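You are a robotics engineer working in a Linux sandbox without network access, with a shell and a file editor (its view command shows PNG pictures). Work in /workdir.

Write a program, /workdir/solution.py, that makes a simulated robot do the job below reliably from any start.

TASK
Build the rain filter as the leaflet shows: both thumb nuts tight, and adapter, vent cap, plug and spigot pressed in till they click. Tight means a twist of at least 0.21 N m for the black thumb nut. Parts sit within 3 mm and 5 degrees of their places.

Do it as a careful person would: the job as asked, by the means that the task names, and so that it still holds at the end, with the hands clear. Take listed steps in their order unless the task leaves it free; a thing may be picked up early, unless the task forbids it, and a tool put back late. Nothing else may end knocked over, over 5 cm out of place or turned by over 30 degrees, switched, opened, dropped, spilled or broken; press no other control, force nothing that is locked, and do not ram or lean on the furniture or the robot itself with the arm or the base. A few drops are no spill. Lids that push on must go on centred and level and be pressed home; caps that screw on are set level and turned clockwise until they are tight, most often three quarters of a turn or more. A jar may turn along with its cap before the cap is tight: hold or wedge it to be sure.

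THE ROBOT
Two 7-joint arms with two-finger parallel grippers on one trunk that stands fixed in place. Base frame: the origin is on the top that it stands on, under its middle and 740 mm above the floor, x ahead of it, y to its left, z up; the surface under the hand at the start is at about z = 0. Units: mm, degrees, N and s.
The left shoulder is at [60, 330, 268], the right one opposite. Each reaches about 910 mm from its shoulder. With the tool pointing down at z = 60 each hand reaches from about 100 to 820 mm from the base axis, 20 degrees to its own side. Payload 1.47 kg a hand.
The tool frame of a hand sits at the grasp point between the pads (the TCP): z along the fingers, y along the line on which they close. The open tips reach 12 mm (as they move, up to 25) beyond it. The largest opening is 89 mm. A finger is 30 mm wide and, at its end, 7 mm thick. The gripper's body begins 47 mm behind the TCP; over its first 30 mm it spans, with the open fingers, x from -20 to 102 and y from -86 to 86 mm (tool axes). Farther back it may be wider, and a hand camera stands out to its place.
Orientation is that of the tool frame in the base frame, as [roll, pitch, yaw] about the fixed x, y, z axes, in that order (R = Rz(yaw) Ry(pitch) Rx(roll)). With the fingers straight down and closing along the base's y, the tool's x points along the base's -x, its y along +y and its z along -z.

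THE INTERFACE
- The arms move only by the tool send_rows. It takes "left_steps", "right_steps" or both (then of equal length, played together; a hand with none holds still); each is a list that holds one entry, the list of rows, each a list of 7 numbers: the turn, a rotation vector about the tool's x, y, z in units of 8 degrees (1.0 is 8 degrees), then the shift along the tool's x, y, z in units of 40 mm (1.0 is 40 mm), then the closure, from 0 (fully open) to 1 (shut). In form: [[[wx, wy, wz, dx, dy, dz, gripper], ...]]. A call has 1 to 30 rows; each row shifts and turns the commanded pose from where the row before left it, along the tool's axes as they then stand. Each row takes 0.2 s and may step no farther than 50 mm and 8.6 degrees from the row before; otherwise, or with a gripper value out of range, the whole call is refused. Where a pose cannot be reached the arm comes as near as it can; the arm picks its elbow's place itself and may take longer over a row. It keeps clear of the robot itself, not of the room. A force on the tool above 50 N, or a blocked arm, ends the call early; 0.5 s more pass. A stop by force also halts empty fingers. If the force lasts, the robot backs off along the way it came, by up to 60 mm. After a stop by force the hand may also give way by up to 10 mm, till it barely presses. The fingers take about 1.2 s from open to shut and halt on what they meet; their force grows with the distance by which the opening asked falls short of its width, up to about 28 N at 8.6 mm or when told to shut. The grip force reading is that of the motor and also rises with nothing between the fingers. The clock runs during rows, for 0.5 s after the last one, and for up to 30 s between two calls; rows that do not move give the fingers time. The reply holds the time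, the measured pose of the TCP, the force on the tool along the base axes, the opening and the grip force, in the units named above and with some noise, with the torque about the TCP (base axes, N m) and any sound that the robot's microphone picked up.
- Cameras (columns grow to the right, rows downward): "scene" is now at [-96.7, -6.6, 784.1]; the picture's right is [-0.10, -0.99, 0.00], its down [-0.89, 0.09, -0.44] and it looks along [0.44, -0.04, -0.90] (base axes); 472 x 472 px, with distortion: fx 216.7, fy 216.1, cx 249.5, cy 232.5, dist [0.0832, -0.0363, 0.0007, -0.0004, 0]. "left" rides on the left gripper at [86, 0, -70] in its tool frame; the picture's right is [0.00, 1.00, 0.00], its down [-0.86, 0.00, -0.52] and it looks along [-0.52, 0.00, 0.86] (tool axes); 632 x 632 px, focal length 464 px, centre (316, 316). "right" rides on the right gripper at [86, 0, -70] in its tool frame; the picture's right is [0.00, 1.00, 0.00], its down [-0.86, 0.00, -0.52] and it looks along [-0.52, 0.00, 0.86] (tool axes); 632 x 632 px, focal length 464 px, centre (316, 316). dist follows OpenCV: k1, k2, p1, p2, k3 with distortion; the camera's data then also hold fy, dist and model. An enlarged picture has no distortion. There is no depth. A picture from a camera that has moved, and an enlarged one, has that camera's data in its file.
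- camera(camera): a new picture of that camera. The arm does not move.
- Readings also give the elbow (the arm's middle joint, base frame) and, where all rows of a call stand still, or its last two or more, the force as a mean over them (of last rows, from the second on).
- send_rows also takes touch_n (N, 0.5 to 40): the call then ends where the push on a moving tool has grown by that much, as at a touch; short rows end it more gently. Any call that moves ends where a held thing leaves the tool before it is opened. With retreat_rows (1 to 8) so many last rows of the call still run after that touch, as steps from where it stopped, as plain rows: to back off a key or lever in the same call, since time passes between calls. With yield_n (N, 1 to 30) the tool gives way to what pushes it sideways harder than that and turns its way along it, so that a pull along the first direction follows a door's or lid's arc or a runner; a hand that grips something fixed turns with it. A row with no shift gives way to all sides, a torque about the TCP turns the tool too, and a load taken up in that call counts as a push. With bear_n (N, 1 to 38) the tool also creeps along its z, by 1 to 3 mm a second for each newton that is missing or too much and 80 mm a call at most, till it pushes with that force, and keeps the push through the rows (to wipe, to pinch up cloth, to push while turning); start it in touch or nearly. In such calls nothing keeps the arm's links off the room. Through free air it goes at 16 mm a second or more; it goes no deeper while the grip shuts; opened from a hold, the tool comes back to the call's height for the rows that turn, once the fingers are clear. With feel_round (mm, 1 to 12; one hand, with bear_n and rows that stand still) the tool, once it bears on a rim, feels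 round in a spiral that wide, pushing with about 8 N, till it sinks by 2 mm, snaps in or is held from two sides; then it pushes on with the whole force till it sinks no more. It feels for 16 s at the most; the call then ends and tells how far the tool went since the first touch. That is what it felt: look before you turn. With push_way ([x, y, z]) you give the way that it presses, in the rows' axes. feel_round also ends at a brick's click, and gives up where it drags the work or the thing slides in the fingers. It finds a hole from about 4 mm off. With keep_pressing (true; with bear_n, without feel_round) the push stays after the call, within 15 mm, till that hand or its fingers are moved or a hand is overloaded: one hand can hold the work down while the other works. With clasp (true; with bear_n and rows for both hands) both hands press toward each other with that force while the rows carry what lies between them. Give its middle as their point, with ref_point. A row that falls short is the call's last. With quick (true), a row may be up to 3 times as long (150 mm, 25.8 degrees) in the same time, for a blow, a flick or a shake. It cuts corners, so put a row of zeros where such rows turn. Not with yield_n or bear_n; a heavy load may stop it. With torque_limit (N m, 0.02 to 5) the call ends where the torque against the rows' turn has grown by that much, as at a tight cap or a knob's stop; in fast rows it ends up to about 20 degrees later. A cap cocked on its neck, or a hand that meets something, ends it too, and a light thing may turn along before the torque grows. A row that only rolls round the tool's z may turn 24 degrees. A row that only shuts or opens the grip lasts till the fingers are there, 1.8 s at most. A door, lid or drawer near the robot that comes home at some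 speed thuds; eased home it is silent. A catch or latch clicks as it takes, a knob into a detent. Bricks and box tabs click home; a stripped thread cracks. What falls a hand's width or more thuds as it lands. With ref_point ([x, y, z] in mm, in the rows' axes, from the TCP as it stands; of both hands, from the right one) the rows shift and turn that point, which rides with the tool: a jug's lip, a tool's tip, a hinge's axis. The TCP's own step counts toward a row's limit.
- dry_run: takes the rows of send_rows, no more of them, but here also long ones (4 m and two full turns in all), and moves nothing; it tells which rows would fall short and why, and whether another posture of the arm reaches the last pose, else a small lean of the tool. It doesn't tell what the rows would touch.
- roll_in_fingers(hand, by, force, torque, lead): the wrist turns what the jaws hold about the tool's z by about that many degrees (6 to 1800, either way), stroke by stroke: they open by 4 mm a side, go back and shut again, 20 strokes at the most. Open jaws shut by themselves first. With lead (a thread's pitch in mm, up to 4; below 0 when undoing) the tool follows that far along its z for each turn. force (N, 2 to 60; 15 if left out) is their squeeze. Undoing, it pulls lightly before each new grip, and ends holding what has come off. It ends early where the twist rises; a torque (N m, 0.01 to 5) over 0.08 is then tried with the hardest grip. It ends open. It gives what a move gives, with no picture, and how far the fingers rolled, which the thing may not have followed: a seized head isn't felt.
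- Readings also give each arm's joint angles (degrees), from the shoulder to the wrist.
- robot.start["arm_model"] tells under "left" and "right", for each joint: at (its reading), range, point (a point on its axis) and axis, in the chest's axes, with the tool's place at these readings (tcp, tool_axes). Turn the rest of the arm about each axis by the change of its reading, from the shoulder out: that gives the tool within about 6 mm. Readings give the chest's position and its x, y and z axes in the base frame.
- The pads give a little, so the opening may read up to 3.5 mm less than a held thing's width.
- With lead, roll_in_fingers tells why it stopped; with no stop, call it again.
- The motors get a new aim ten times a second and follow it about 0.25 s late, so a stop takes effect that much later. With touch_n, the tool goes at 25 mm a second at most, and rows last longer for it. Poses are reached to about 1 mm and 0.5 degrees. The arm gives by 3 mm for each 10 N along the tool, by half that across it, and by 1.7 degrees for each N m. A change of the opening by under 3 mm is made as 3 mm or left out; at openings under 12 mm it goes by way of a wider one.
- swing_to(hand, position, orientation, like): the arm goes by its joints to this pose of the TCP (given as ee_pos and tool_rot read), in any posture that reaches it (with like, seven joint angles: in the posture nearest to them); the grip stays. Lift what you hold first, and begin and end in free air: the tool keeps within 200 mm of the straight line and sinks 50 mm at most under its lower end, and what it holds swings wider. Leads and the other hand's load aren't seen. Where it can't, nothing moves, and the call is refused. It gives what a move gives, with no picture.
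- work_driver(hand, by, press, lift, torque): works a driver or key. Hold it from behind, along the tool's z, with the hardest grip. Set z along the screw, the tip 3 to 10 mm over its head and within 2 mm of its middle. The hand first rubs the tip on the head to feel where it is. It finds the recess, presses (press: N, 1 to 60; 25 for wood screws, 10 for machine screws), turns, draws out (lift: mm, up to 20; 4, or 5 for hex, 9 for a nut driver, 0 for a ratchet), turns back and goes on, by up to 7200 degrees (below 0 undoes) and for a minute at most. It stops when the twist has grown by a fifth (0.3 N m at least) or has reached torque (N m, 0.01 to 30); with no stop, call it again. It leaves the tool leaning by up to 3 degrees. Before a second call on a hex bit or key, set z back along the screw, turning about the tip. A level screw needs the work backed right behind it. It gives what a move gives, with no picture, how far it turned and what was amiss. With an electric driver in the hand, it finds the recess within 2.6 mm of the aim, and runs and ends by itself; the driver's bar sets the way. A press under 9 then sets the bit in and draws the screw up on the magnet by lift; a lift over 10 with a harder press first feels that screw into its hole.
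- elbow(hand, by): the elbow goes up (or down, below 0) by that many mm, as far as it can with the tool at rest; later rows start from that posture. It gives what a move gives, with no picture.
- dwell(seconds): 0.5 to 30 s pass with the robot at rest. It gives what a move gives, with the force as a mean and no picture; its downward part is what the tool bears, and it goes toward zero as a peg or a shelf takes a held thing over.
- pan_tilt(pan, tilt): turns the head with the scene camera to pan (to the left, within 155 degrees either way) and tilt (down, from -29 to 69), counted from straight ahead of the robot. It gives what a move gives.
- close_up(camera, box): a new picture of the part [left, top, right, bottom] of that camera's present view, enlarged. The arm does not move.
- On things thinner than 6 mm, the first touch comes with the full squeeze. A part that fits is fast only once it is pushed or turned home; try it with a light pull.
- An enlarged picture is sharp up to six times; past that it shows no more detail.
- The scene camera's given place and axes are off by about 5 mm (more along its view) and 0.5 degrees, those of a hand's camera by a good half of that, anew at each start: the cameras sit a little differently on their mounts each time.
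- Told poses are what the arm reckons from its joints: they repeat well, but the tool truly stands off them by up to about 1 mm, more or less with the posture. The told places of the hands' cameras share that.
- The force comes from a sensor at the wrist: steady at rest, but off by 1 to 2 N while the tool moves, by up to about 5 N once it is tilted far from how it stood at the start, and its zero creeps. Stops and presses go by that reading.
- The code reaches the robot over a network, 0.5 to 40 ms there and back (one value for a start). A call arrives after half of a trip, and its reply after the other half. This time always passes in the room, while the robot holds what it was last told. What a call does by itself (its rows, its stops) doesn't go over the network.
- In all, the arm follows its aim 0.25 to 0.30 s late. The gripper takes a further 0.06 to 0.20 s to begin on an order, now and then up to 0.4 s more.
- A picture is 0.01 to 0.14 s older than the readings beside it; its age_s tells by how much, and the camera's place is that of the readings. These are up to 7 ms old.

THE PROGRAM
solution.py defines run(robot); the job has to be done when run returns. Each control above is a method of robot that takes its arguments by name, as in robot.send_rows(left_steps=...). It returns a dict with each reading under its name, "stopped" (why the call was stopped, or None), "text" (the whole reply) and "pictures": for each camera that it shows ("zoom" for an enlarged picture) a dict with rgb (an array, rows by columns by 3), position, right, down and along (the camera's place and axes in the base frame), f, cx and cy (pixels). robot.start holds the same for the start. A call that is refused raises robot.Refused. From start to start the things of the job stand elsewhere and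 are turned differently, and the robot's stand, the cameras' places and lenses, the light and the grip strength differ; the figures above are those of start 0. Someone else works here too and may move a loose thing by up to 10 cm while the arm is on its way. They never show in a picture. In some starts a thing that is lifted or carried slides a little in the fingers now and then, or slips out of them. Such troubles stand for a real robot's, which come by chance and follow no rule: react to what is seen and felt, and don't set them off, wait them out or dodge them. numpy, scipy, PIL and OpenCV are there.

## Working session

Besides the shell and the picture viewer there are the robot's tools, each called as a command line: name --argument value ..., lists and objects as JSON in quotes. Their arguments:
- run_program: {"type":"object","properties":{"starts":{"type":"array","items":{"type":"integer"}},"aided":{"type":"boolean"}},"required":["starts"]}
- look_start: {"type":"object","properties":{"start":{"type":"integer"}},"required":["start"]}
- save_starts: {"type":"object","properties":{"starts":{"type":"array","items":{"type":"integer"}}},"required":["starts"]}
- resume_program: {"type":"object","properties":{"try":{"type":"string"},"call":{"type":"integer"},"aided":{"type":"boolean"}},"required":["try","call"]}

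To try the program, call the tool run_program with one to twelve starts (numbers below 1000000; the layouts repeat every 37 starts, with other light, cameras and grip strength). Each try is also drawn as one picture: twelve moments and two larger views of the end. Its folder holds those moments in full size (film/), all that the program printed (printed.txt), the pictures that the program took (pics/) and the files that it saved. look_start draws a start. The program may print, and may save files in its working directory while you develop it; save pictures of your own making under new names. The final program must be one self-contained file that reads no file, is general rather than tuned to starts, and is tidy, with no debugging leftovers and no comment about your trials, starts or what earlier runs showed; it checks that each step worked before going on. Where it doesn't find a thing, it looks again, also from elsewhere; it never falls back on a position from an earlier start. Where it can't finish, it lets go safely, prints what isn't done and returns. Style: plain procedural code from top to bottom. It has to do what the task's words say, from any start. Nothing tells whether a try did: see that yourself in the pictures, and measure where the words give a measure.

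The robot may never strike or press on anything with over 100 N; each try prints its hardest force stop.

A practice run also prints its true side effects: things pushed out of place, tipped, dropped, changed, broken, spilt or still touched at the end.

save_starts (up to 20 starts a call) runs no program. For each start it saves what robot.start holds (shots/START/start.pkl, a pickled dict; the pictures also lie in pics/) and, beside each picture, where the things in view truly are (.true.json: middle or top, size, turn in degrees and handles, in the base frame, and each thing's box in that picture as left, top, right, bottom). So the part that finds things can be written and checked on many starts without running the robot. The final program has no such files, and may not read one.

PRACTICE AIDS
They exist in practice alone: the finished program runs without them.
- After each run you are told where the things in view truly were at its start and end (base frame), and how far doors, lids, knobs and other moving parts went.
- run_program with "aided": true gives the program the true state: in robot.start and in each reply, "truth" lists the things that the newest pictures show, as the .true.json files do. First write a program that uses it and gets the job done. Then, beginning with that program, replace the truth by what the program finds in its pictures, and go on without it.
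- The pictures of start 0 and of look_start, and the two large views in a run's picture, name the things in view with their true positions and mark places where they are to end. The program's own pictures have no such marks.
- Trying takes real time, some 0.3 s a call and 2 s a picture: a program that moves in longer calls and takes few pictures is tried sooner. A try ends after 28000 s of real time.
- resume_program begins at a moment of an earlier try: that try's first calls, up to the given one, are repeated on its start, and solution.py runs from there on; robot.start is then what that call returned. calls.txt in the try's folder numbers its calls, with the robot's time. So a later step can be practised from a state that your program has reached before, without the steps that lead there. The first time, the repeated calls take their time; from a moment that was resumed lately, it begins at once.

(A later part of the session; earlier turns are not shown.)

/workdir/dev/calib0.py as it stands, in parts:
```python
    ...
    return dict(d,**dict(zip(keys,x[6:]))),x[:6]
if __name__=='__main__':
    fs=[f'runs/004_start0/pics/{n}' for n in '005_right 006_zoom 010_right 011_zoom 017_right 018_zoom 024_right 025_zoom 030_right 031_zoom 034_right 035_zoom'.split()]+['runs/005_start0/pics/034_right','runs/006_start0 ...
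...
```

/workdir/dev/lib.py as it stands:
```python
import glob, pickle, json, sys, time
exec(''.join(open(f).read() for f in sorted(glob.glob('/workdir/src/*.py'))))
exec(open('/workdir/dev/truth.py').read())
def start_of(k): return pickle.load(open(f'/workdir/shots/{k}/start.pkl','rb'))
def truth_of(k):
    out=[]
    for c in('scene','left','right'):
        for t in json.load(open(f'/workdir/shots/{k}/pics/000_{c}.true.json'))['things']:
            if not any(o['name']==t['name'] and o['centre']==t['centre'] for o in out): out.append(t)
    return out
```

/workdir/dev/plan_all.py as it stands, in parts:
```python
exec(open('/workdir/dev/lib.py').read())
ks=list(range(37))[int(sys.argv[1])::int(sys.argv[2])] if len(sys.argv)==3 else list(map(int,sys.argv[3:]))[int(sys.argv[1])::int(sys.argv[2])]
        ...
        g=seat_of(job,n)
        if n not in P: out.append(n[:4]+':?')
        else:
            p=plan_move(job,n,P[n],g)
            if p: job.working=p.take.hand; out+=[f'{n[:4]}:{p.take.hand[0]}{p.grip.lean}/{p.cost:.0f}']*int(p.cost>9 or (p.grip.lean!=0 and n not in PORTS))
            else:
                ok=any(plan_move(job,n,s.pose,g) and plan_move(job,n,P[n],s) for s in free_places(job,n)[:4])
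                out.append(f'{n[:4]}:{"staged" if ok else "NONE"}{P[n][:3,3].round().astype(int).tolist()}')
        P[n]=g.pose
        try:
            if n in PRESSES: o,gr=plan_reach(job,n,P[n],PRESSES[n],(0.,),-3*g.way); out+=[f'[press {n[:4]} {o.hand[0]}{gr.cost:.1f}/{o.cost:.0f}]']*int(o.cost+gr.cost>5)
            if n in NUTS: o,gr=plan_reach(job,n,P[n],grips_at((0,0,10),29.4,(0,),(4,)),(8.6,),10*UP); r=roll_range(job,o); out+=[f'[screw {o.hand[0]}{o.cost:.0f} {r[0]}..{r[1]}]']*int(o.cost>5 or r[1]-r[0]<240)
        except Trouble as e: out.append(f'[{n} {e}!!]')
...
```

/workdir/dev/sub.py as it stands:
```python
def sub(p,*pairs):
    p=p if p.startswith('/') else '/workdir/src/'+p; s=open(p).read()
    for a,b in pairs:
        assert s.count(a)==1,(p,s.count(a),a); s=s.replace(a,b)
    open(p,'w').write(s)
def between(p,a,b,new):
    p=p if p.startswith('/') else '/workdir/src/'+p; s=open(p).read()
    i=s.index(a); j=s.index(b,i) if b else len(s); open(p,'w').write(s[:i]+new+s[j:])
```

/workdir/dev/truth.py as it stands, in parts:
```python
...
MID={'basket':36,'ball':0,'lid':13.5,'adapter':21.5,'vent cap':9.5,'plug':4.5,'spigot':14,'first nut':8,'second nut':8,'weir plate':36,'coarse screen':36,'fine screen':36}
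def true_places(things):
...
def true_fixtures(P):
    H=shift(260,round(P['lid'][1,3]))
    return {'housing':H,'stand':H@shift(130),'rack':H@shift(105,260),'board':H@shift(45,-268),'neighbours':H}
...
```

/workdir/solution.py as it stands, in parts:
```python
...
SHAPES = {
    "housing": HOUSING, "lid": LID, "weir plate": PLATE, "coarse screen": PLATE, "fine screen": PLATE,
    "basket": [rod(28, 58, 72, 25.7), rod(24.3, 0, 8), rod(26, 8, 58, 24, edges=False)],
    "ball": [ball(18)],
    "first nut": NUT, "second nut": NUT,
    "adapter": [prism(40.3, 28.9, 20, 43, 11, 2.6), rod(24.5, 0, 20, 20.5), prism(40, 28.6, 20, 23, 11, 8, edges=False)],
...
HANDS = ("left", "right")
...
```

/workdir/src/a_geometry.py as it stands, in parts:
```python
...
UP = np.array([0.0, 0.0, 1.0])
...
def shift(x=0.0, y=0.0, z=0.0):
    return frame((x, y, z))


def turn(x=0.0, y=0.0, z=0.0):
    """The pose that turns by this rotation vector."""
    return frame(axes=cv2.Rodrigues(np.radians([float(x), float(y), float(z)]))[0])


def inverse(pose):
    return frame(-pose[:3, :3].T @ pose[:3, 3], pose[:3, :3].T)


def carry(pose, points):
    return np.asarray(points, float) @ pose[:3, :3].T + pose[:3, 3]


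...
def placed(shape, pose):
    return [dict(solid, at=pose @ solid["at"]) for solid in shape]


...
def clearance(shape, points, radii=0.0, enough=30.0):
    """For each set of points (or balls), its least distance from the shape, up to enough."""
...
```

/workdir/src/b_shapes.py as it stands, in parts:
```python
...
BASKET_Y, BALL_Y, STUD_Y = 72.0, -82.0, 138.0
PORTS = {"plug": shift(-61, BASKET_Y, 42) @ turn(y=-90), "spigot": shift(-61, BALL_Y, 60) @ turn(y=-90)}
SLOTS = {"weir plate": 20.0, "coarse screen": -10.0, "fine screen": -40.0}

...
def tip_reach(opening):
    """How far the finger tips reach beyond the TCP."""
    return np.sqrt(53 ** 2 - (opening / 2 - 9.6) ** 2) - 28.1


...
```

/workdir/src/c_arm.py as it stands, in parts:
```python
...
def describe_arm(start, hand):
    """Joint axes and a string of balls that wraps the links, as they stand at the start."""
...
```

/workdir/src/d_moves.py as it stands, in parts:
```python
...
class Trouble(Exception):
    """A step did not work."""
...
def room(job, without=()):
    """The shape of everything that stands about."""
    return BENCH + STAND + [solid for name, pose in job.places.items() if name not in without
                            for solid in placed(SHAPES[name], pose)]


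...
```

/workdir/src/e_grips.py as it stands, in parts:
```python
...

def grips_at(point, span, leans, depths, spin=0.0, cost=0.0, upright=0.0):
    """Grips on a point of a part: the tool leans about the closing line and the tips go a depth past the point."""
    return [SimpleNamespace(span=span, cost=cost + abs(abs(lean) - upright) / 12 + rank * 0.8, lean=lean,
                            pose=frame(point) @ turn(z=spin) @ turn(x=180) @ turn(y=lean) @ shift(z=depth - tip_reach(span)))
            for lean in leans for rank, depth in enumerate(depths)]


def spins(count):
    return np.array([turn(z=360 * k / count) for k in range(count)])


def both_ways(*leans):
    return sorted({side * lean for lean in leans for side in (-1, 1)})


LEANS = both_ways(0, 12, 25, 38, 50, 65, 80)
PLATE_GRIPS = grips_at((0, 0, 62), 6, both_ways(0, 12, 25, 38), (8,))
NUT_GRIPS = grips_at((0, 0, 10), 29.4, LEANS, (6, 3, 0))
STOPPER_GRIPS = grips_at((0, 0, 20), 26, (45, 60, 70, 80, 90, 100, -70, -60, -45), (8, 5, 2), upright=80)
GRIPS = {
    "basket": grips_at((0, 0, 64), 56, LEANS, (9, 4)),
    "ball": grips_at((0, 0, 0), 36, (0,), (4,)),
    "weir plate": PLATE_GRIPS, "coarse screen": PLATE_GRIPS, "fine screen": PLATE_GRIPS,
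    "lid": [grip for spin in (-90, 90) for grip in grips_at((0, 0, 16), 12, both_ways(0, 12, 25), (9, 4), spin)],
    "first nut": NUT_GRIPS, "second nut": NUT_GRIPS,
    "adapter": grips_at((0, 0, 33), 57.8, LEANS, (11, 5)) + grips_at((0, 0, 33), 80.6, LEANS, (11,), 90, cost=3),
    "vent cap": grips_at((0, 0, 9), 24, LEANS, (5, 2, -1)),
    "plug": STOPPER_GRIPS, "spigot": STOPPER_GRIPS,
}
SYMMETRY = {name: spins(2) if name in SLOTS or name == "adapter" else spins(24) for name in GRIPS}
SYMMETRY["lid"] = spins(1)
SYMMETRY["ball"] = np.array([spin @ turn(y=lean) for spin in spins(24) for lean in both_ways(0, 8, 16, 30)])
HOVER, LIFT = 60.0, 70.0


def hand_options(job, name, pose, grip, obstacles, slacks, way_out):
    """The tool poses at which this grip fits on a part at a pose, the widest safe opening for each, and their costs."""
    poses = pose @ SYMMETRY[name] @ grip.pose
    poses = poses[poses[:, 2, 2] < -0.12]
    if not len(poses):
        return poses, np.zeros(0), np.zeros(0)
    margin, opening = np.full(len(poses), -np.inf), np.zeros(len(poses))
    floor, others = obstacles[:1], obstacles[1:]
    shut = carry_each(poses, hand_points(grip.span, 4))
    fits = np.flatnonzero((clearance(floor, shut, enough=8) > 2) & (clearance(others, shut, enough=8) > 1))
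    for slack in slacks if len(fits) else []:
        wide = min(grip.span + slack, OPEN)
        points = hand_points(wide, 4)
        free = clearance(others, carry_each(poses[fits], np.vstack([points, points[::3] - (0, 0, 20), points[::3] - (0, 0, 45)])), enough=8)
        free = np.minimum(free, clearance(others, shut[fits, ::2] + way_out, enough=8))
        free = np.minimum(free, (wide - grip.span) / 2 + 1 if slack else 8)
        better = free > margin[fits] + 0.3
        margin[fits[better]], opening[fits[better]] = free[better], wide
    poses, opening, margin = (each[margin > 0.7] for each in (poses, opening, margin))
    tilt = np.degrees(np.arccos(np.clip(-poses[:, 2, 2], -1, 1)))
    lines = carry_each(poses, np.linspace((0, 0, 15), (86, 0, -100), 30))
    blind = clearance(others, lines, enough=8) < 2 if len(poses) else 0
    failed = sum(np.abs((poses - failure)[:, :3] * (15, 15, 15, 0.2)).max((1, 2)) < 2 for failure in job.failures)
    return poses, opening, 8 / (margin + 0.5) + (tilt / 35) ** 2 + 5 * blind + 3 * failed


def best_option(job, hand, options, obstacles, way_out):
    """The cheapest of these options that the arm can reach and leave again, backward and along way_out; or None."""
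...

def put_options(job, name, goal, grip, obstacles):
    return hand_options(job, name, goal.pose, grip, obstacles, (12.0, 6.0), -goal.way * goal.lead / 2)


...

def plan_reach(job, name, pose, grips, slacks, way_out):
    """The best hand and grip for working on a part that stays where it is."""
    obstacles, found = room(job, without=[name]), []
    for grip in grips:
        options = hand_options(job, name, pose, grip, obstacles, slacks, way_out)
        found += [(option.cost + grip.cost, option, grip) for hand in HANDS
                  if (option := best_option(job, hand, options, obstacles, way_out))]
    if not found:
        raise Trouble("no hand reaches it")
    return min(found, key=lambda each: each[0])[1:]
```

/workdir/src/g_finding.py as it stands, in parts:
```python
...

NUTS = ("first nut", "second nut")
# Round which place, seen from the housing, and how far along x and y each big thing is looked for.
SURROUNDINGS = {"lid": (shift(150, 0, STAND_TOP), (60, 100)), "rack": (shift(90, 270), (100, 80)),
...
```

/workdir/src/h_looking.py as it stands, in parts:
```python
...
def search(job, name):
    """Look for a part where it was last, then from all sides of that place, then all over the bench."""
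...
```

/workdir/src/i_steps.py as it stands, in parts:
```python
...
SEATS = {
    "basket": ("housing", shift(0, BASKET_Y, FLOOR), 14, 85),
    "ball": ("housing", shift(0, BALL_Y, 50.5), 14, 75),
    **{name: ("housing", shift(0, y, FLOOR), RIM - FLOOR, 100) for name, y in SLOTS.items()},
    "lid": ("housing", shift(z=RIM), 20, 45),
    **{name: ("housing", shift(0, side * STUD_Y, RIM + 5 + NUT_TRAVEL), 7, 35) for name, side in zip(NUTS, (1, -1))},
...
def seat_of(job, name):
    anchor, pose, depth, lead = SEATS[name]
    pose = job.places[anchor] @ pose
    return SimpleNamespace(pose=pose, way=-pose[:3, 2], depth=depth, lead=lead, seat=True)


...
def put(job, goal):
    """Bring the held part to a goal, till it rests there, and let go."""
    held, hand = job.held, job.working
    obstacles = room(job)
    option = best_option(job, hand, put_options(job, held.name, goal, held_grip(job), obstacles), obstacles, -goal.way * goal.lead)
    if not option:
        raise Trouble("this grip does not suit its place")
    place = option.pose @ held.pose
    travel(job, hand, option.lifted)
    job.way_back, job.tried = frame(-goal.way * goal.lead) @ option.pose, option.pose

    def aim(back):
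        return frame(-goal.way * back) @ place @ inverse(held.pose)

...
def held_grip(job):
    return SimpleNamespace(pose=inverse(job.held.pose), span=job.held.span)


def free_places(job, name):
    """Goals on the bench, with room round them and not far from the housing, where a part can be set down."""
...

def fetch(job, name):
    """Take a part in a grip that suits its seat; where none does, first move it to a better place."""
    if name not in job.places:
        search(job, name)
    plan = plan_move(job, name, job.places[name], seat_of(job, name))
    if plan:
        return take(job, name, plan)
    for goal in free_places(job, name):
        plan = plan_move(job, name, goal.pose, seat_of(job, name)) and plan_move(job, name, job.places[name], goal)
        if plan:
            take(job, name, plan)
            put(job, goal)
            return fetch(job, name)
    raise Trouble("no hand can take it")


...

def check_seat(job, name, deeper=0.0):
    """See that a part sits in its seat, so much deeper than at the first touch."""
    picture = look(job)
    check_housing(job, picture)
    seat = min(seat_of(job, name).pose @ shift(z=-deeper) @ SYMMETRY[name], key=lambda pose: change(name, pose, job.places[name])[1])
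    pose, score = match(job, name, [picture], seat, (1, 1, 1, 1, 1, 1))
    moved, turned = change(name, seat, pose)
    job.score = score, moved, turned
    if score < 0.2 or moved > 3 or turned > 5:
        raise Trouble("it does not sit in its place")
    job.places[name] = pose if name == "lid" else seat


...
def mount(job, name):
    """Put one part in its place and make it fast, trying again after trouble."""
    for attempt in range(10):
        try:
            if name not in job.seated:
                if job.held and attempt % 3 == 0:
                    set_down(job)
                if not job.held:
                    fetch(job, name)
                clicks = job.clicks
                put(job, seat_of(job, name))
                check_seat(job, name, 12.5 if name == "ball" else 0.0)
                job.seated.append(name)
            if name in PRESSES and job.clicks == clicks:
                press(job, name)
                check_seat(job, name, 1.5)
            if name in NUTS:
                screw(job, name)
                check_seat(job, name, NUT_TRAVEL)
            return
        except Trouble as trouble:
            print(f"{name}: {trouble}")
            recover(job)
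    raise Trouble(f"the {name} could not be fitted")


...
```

```bash
cd /workdir; export OMP_NUM_THREADS=1; sed -i 's/shift(0, BALL_Y, 50.5), 14, 75/shift(0, BALL_Y, 53), 12, 75/; s/12.5 if name == "ball"/15.0 if name == "ball"/' src/i_steps.py
cat > dev/why.py <<'E'
exec(open('/workdir/dev/lib.py').read())
np.set_printoptions(precision=1,suppress=True,linewidth=150)
def setup(k,upto):
    st=start_of(k); P=true_places(truth_of(k)); P.update(true_fixtures(P))
    for n in('plug','spigot'):
        if n in P and P[n][0,2]>0: P[n]=P[n]@shift(z=2*MID[n])@turn(x=180)
    job=SimpleNamespace(now=st,arms={h:describe_arm(st,h) for h in HANDS},places=P,held=None,working='right',failures=[])
    for n in SEATS:
        if n==upto: return job
        P[n]=seat_of(job,n).pose
def why(job,n,goal=None):
    P=job.places; g=goal or seat_of(job,n); ob=room(job,without=[n])
    near={m:round(float(clearance(placed(SHAPES[m],P[m]),carry(P[n],SKINS[n]))),1) for m in P if m!=n}
    print(n,(inverse(P['housing'])@P[n])[:3,3],'axis',P[n][:3,2],{m:v for m,v in near.items() if v<25})
    o=[]
    for grip in GRIPS[n]:
        t=hand_options(job,n,P[n],grip,ob,(22.,13.,7.),40*UP); p=put_options(job,n,g,grip,ob)
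        o.append(f"{grip.lean}:{len(t[0])}{''.join(h[0] for h in HANDS if best_option(job,h,t,ob,LIFT*UP))}>{len(p[0])}{''.join(h[0] for h in HANDS if best_option(job,h,p,ob,-g.way*g.lead))}")
    print('   ',' '.join(o))
if __name__=='__main__' and len(sys.argv)>1 and ':' in sys.argv[1]:
  for a in sys.argv[1:]:
    k,n=a.split(':'); print(k,end=' '); why(setup(int(k),n),n)
E
python3 dev/why.py 0:ball 16:ball 4:ball 1:plug 7:plug 20:plug 33:plug 10:spigot 12:plug "13:vent cap" "27:vent cap"
```

```text
0 ball [ 132. -208.   26.] axis [0. 0. 1.] {'board': 0.0}
    0:161lr>6lr
16 ball [216. -64.  18.] axis [0. 0. 1.] {'stand': 21.1}
    0:98l>6
4 ball [ -74. -372.   18.] axis [0. 0. 1.] {'board': 20.7}
    0:108l>6lr
1 plug [  -1.6 -274.1   21. ] axis [-1.  -0.2 -0. ] {'spigot': -0.0, 'board': 0.1}
    45:0>0 45:0>0 45:0>0 60:0>1 60:0>1 60:0>1 70:0>1 70:0>1 70:0>2 80:0>2 80:0>5 80:0>5lr 90:0>4lr 90:0>4lr 90:0>4lr 100:0>0 100:0>0 100:0>0 -70:0>8lr -70:0>8lr -70:0>8lr -60:0>2r -60:0>3r -60:0>3r -45:0>1r -45:0>1r -45:0>1r
7 plug [   7.4 -280.7   21. ] axis [-1.   0.2 -0. ] {'spigot': 1.2, 'board': 0.1}
    45:0>5lr 45:0>5lr 45:0>5lr 60:0>6lr 60:0>6lr 60:0>6lr 70:0>6lr 70:0>6lr 70:0>6lr 80:0>6lr 80:0>6lr 80:0>6lr 90:0>2lr 90:0>3lr 90:0>3lr 100:0>0 100:0>0 100:0>0 -70:0>7lr -70:0>7lr -70:0>7lr -60:0>6lr -60:0>6lr -60:0>6lr -45:0>5lr -45:0>5lr -45:0>5lr
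20 plug [ -12.5 -232.    25. ] axis [-1. -0.  0.] {'spigot': 3.6, 'board': 1.1}
    45:0>5lr 45:0>5lr 45:0>5lr 60:0>6lr 60:0>6lr 60:0>6lr 70:0>6lr 70:0>6lr 70:1>6lr 80:0>6lr 80:0>6lr 80:0>6lr 90:0>2lr 90:0>3lr 90:0>3lr 100:0>0 100:0>0 100:0>0 -70:0>7lr -70:1>7lr -70:2>7lr -60:0>6lr -60:0>6lr -60:1>6lr -45:0>5lr -45:0>5lr -45:0>5lr
33 plug [  14.1 -277.2   21. ] axis [-0.9 -0.4 -0. ] {'spigot': -0.2, 'board': 0.1}
    45:0>0 45:0>0 45:0>0 60:0>1 60:0>1 60:0>1 70:0>2 70:0>3 70:0>3r 80:0>3r 80:0>3lr 80:0>3lr 90:0>3lr 90:0>3lr 90:0>3lr 100:0>0 100:0>0 100:0>0 -70:0>3 -70:0>3 -70:0>3r -60:0>2 -60:0>2 -60:0>2 -45:0>1 -45:0>1 -45:0>1
10 spigot [ -11.1 -279.3   21. ] axis [-1.  -0.1  0. ] {'board': 0.1}
    45:0>5lr 45:0>5lr 45:0>5lr 60:0>6lr 60:0>6lr 60:0>6lr 70:0>7lr 70:0>7lr 70:0>7lr 80:0>7lr 80:0>7lr 80:1>7lr 90:0>8lr 90:2>7lr 90:3>7lr 100:0>4lr 100:0>4lr 100:2>6lr -70:0>7lr -70:0>7lr -70:1>7lr -60:0>6lr -60:0>6lr -60:0>6lr -45:0>5lr -45:0>5r -45:0>5r
12 plug [  55. -272.   21.] axis [-0.9 -0.5 -0. ] {'spigot': 13.2, 'board': 0.1}
    45:0>1 45:0>2 45:0>2r 60:0>4lr 60:0>4lr 60:0>4lr 70:0>4lr 70:0>4lr 70:0>4lr 80:0>6r 80:0>5lr 80:0>5lr 90:0>4r 90:0>4r 90:0>4lr 100:0>0 100:0>0 100:1lr>0 -70:0>7lr -70:0>7lr -70:0>7lr -60:0>5lr -60:0>5lr -60:0>5lr -45:0>4r -45:0>5r -45:0>5lr
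13 vent cap [ -75. -319.    0.] axis [0. 0. 1.] {'board': 3.3}
    -80:0>0 -80:0>0 -80:0>0 -65:0>0 -65:0>0 -65:0>0 -50:0>0 -50:0>0 -50:0>0 -38:0>0 -38:0>0 -38:0>21lr -25:0>0 -25:0>24lr -25:2>24lr -12:0>24lr -12:2>24lr -12:5>24lr 0:0>24lr 0:0>24lr 0:21>24lr 12:0>24lr 12:2>24lr 12:5>24lr 25:0>0 25:0>24lr 25:2>24lr 38:0>0 38:0>0 38:0>24lr 50:0>0 50:0>0 50:0>0 65:0>0 65:0>0 65:0>0 80:0>0 80:0>0 80:0>0
27 vent cap [ -27.8 -184.5   12. ] axis [0.6 0.8 0. ] {'housing': 3.7, 'board': 6.8}
    -80:0>0 -80:0>0 -80:0>0 -65:0>0 -65:0>0 -65:0>0 -50:0>0 -50:0>0 -50:0>0 -38:0>0 -38:0>0 -38:0>21lr -25:0>0 -25:0>24lr -25:0>24lr -12:0>24lr -12:0>24lr -12:0>24lr 0:0>24lr 0:0>24lr 0:0>24lr 12:0>24lr 12:0>24lr 12:0>24lr 25:0>0 25:0>24lr 25:0>24lr 38:0>0 38:0>0 38:0>24lr 50:0>0 50:0>0 50:0>0 65:0>0 65:0>0 65:0>0 80:0>0 80:0>0 80:0>0
```

```bash
cd /workdir; export OMP_NUM_THREADS=1
python3 - <<'E'
exec(open('/workdir/dev/sub.py').read())
between('e_grips.py','def grips_at','def hand_options','''def spins(count):
    return np.array([turn(z=360 * k / count) for k in range(count)])


def both_ways(*leans):
    return sorted({side * lean for lean in leans for side in (-1, 1)})


def grips_at(height, span, leans, depths, sides=(0,), across=turn(), cost=0.0, upright=0.0):
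    """Grips on a point of a part's axis. The tool leans about the closing line; the point lies a depth
    behind the finger tips and a little to one side of their middle."""
    return [SimpleNamespace(span=span, lean=lean, cost=cost + abs(abs(lean) - upright) / 12 + rank * 0.8 + abs(side) / 3,
                            pose=shift(z=height) @ across @ turn(x=180) @ turn(y=lean) @ shift(side, 0, depth - tip_reach(span)))
            for lean in leans for rank, depth in enumerate(depths) for side in sides]


def end_grips(low, high):
    """Grips on the two ends of a part that lies on its side."""
    return grips_at((low + high) / 2, high - low, (0,), (6, 3), SIDES, turn(x=90), cost=8)


LEANS, SIDES = both_ways(0, 12, 25, 38, 50, 65, 80, 90, 102, 115, 135, 160), both_ways(0, 7)
STOPPER_GRIPS = grips_at(20, 26, both_ways(45, 60, 70, 80, 90, 100, 115, 135), (8, 5, 2), upright=80)
GRIPS = {
    "basket": grips_at(64, 56, LEANS, (9, 4)),
    "ball": grips_at(0, 36, (0,), (4,), SIDES),
    **{name: grips_at(62, 6, both_ways(0, 12, 25, 38), (8,)) for name in SLOTS},
    "lid": [grip for way in (-90, 90) for grip in grips_at(16, 12, both_ways(0, 12, 25), (9, 4), across=turn(z=way))],
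    **{name: grips_at(10, 29.4, LEANS, (6, 3, 0), SIDES) + end_grips(0, 16) for name in NUTS},
    "adapter": grips_at(33, 57.8, LEANS, (11, 5)) + grips_at(33, 80.6, LEANS, (11,), across=turn(z=90), cost=3),
    "vent cap": grips_at(9, 24, LEANS, (5, 2, -1), SIDES) + end_grips(0, 18.6),
    "plug": STOPPER_GRIPS + end_grips(-13, 22), "spigot": STOPPER_GRIPS + end_grips(-13, 41),
}
SYMMETRY = {name: spins(2) if name in SLOTS or name == "adapter" else spins(24) for name in GRIPS}
SYMMETRY["lid"] = spins(1)
SYMMETRY["ball"] = np.array([spin @ turn(x=x, y=y) for spin in spins(24)
                             for x, y in [(0, y) for y in both_ways(0, 8, 16, 30)] + [(x, 0) for x in both_ways(10)]])
HOVER, LIFT = 60.0, 70.0


''')
between('e_grips.py','def put_options','def plan_reach','''def takes_of(job, name, pose):
    """Each grip that takes a part from a pose, the plainest first, with the best option of each hand."""
    obstacles = room(job, without=[name])
    for grip in sorted(GRIPS[name], key=lambda grip: grip.cost):
        options = hand_options(job, name, pose, grip, obstacles, (22.0, 13.0, 7.0), 40 * UP)
        for hand in HANDS:
            if take := best_option(job, hand, options, obstacles, LIFT * UP):
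                yield grip, take


def plan_put(job, hand, name, grip, goal):
    obstacles, way_out = room(job, without=[name]), -goal.way * goal.lead
    return best_option(job, hand, hand_options(job, name, goal.pose, grip, obstacles, (12.0, 6.0), way_out / 2), obstacles, way_out)


def plan_move(job, name, takes, goal):
    """The best of these ways to take a part that also brings it to a goal; or None."""
    best = None
    for grip, take in takes:
        if best and best.cost < grip.cost + 3.5:
            break
        put = plan_put(job, take.hand, name, grip, goal)
        if put and (not best or grip.cost + take.cost + put.cost < best.cost):
            best = SimpleNamespace(grip=grip, take=take, cost=grip.cost + take.cost + put.cost)
    return best


''')
sub('g_finding.py',('NUTS = ("first nut", "second nut")\n',''))
sub('b_shapes.py',('SLOTS = {','NUTS = ("first nut", "second nut")\nSLOTS = {'))
sub('i_steps.py',('shift(0, BALL_Y, 53), 12, 75','shift(0, BALL_Y, 57), 8, 70'),('15.0 if name == "ball"','19.0 if name == "ball"'),
('''    obstacles = room(job)
    option = best_option(job, hand, put_options(job, held.name, goal, held_grip(job), obstacles), obstacles, -goal.way * goal.lead)
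''','''    option = plan_put(job, hand, held.name, held_grip(job), goal)
'''),('grips_at((0, 0, 10), 29.4','grips_at(10, 29.4'))
between('i_steps.py','def fetch','def check_seat','''def plan_fetch(job, name):
    """How to take a part for its seat. Where no grip suits both, how to take it to a better place, and that place."""
    seat = seat_of(job, name)
    if plan := plan_move(job, name, takes_of(job, name, job.places[name]), seat):
        return plan, None
    takes = list(takes_of(job, name, job.places[name]))
    for goal in free_places(job, name):
        if (plan := plan_move(job, name, takes, goal)) and plan_move(job, name, takes_of(job, name, goal.pose), seat):
            return plan, goal
    raise Trouble("no hand can take it")


def fetch(job, name):
    """Get a part into a hand, in a grip that suits its seat."""
    for attempt in range(3):
        if name not in job.places:
            search(job, name)
        plan, better_place = plan_fetch(job, name)
        take(job, name, plan)
        if not better_place:
            return
        put(job, better_place)
    raise Trouble("no grip suits its place")


def set_down(job):
    """Put the held part on a free place of the bench."""
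    for goal in free_places(job, job.held.name):
        if plan_put(job, job.working, job.held.name, held_grip(job), goal):
            return put(job, goal)
    raise Trouble("there is no place to set it down")


''')
sub('/workdir/dev/plan_all.py',('''            p=plan_move(job,n,P[n],g)
            if p: job.working=p.take.hand; out+=[f'{n[:4]}:{p.take.hand[0]}{p.grip.lean}/{p.cost:.0f}']*int(p.cost>9 or (p.grip.lean!=0 and n not in PORTS))
            else:
                ok=any(plan_move(job,n,s.pose,g) and plan_move(job,n,P[n],s) for s in free_places(job,n)[:4])
                out.append(f'{n[:4]}:{"staged" if ok else "NONE"}{P[n][:3,3].round().astype(int).tolist()}')
''','''            try: p,s=plan_fetch(job,n); job.working=p.take.hand; out+=[f'{n[:4]}:{p.take.hand[0]}{p.grip.lean}/{p.cost:.0f}{"STAGED" if s else ""}']*int(p.cost>9 or bool(s))
            except Trouble: out.append(f'{n[:4]}:NONE{P[n][:3,3].round().astype(int).tolist()}')
'''),('grips_at((0,0,10),','grips_at(10,'),("out.append(n[:4]+':?')","pass"))
sub('/workdir/dev/why.py',("p=put_options(job,n,g,grip,ob)","p=hand_options(job,n,g.pose,grip,ob,(12.,6.),-g.way*g.lead/2)"),('        o.append(','        if len(t[0]): o.append('))
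E
dev/both.sh dev/plan_all.py
```

```text
0 -60 12s adap:r-25/10
2 -160 7s 
4 40 10s ball:NONE[186, -332, 18]
6 -160 6s 
8 40 10s 
10 -60 10s 
12 -10 10s plug:l100/9STAGED
14 -60 10s 
16 440 14s spig:l-90/12 [press spig l1.2/6]
18 -60 7s 
20 -160 12s plug:l-80/16
22 40 6s 
24 -160 9s 
26 40 9s 
28 -60 11s plug:l-100/8STAGED
30 -60 11s plug:r-100/9STAGED
32 40 7s adap:r-25/11
34 440 17s spig:l90/10 [press spig l1.2/6]
36 -110 10s 
1 -60 10s plug:l0/17STAGED
3 -60 16s vent:r-25/10
5 -60 8s 
7 -160 12s plug:r0/17STAGED
9 40 7s 
11 140 10s 
13 40 10s 
15 40 7s 
17 -60 12s 
19 140 10s 
21 -110 8s 
23 -60 8s 
25 -360 12s [press plug r1.2/5]
27 140 26s vent:l-102/14STAGED
29 40 7s 
31 40 7s 
33 -360 10s plug:NONE[274, -637, 21] [press plug r1.2/5]
35 -160 9s 
```

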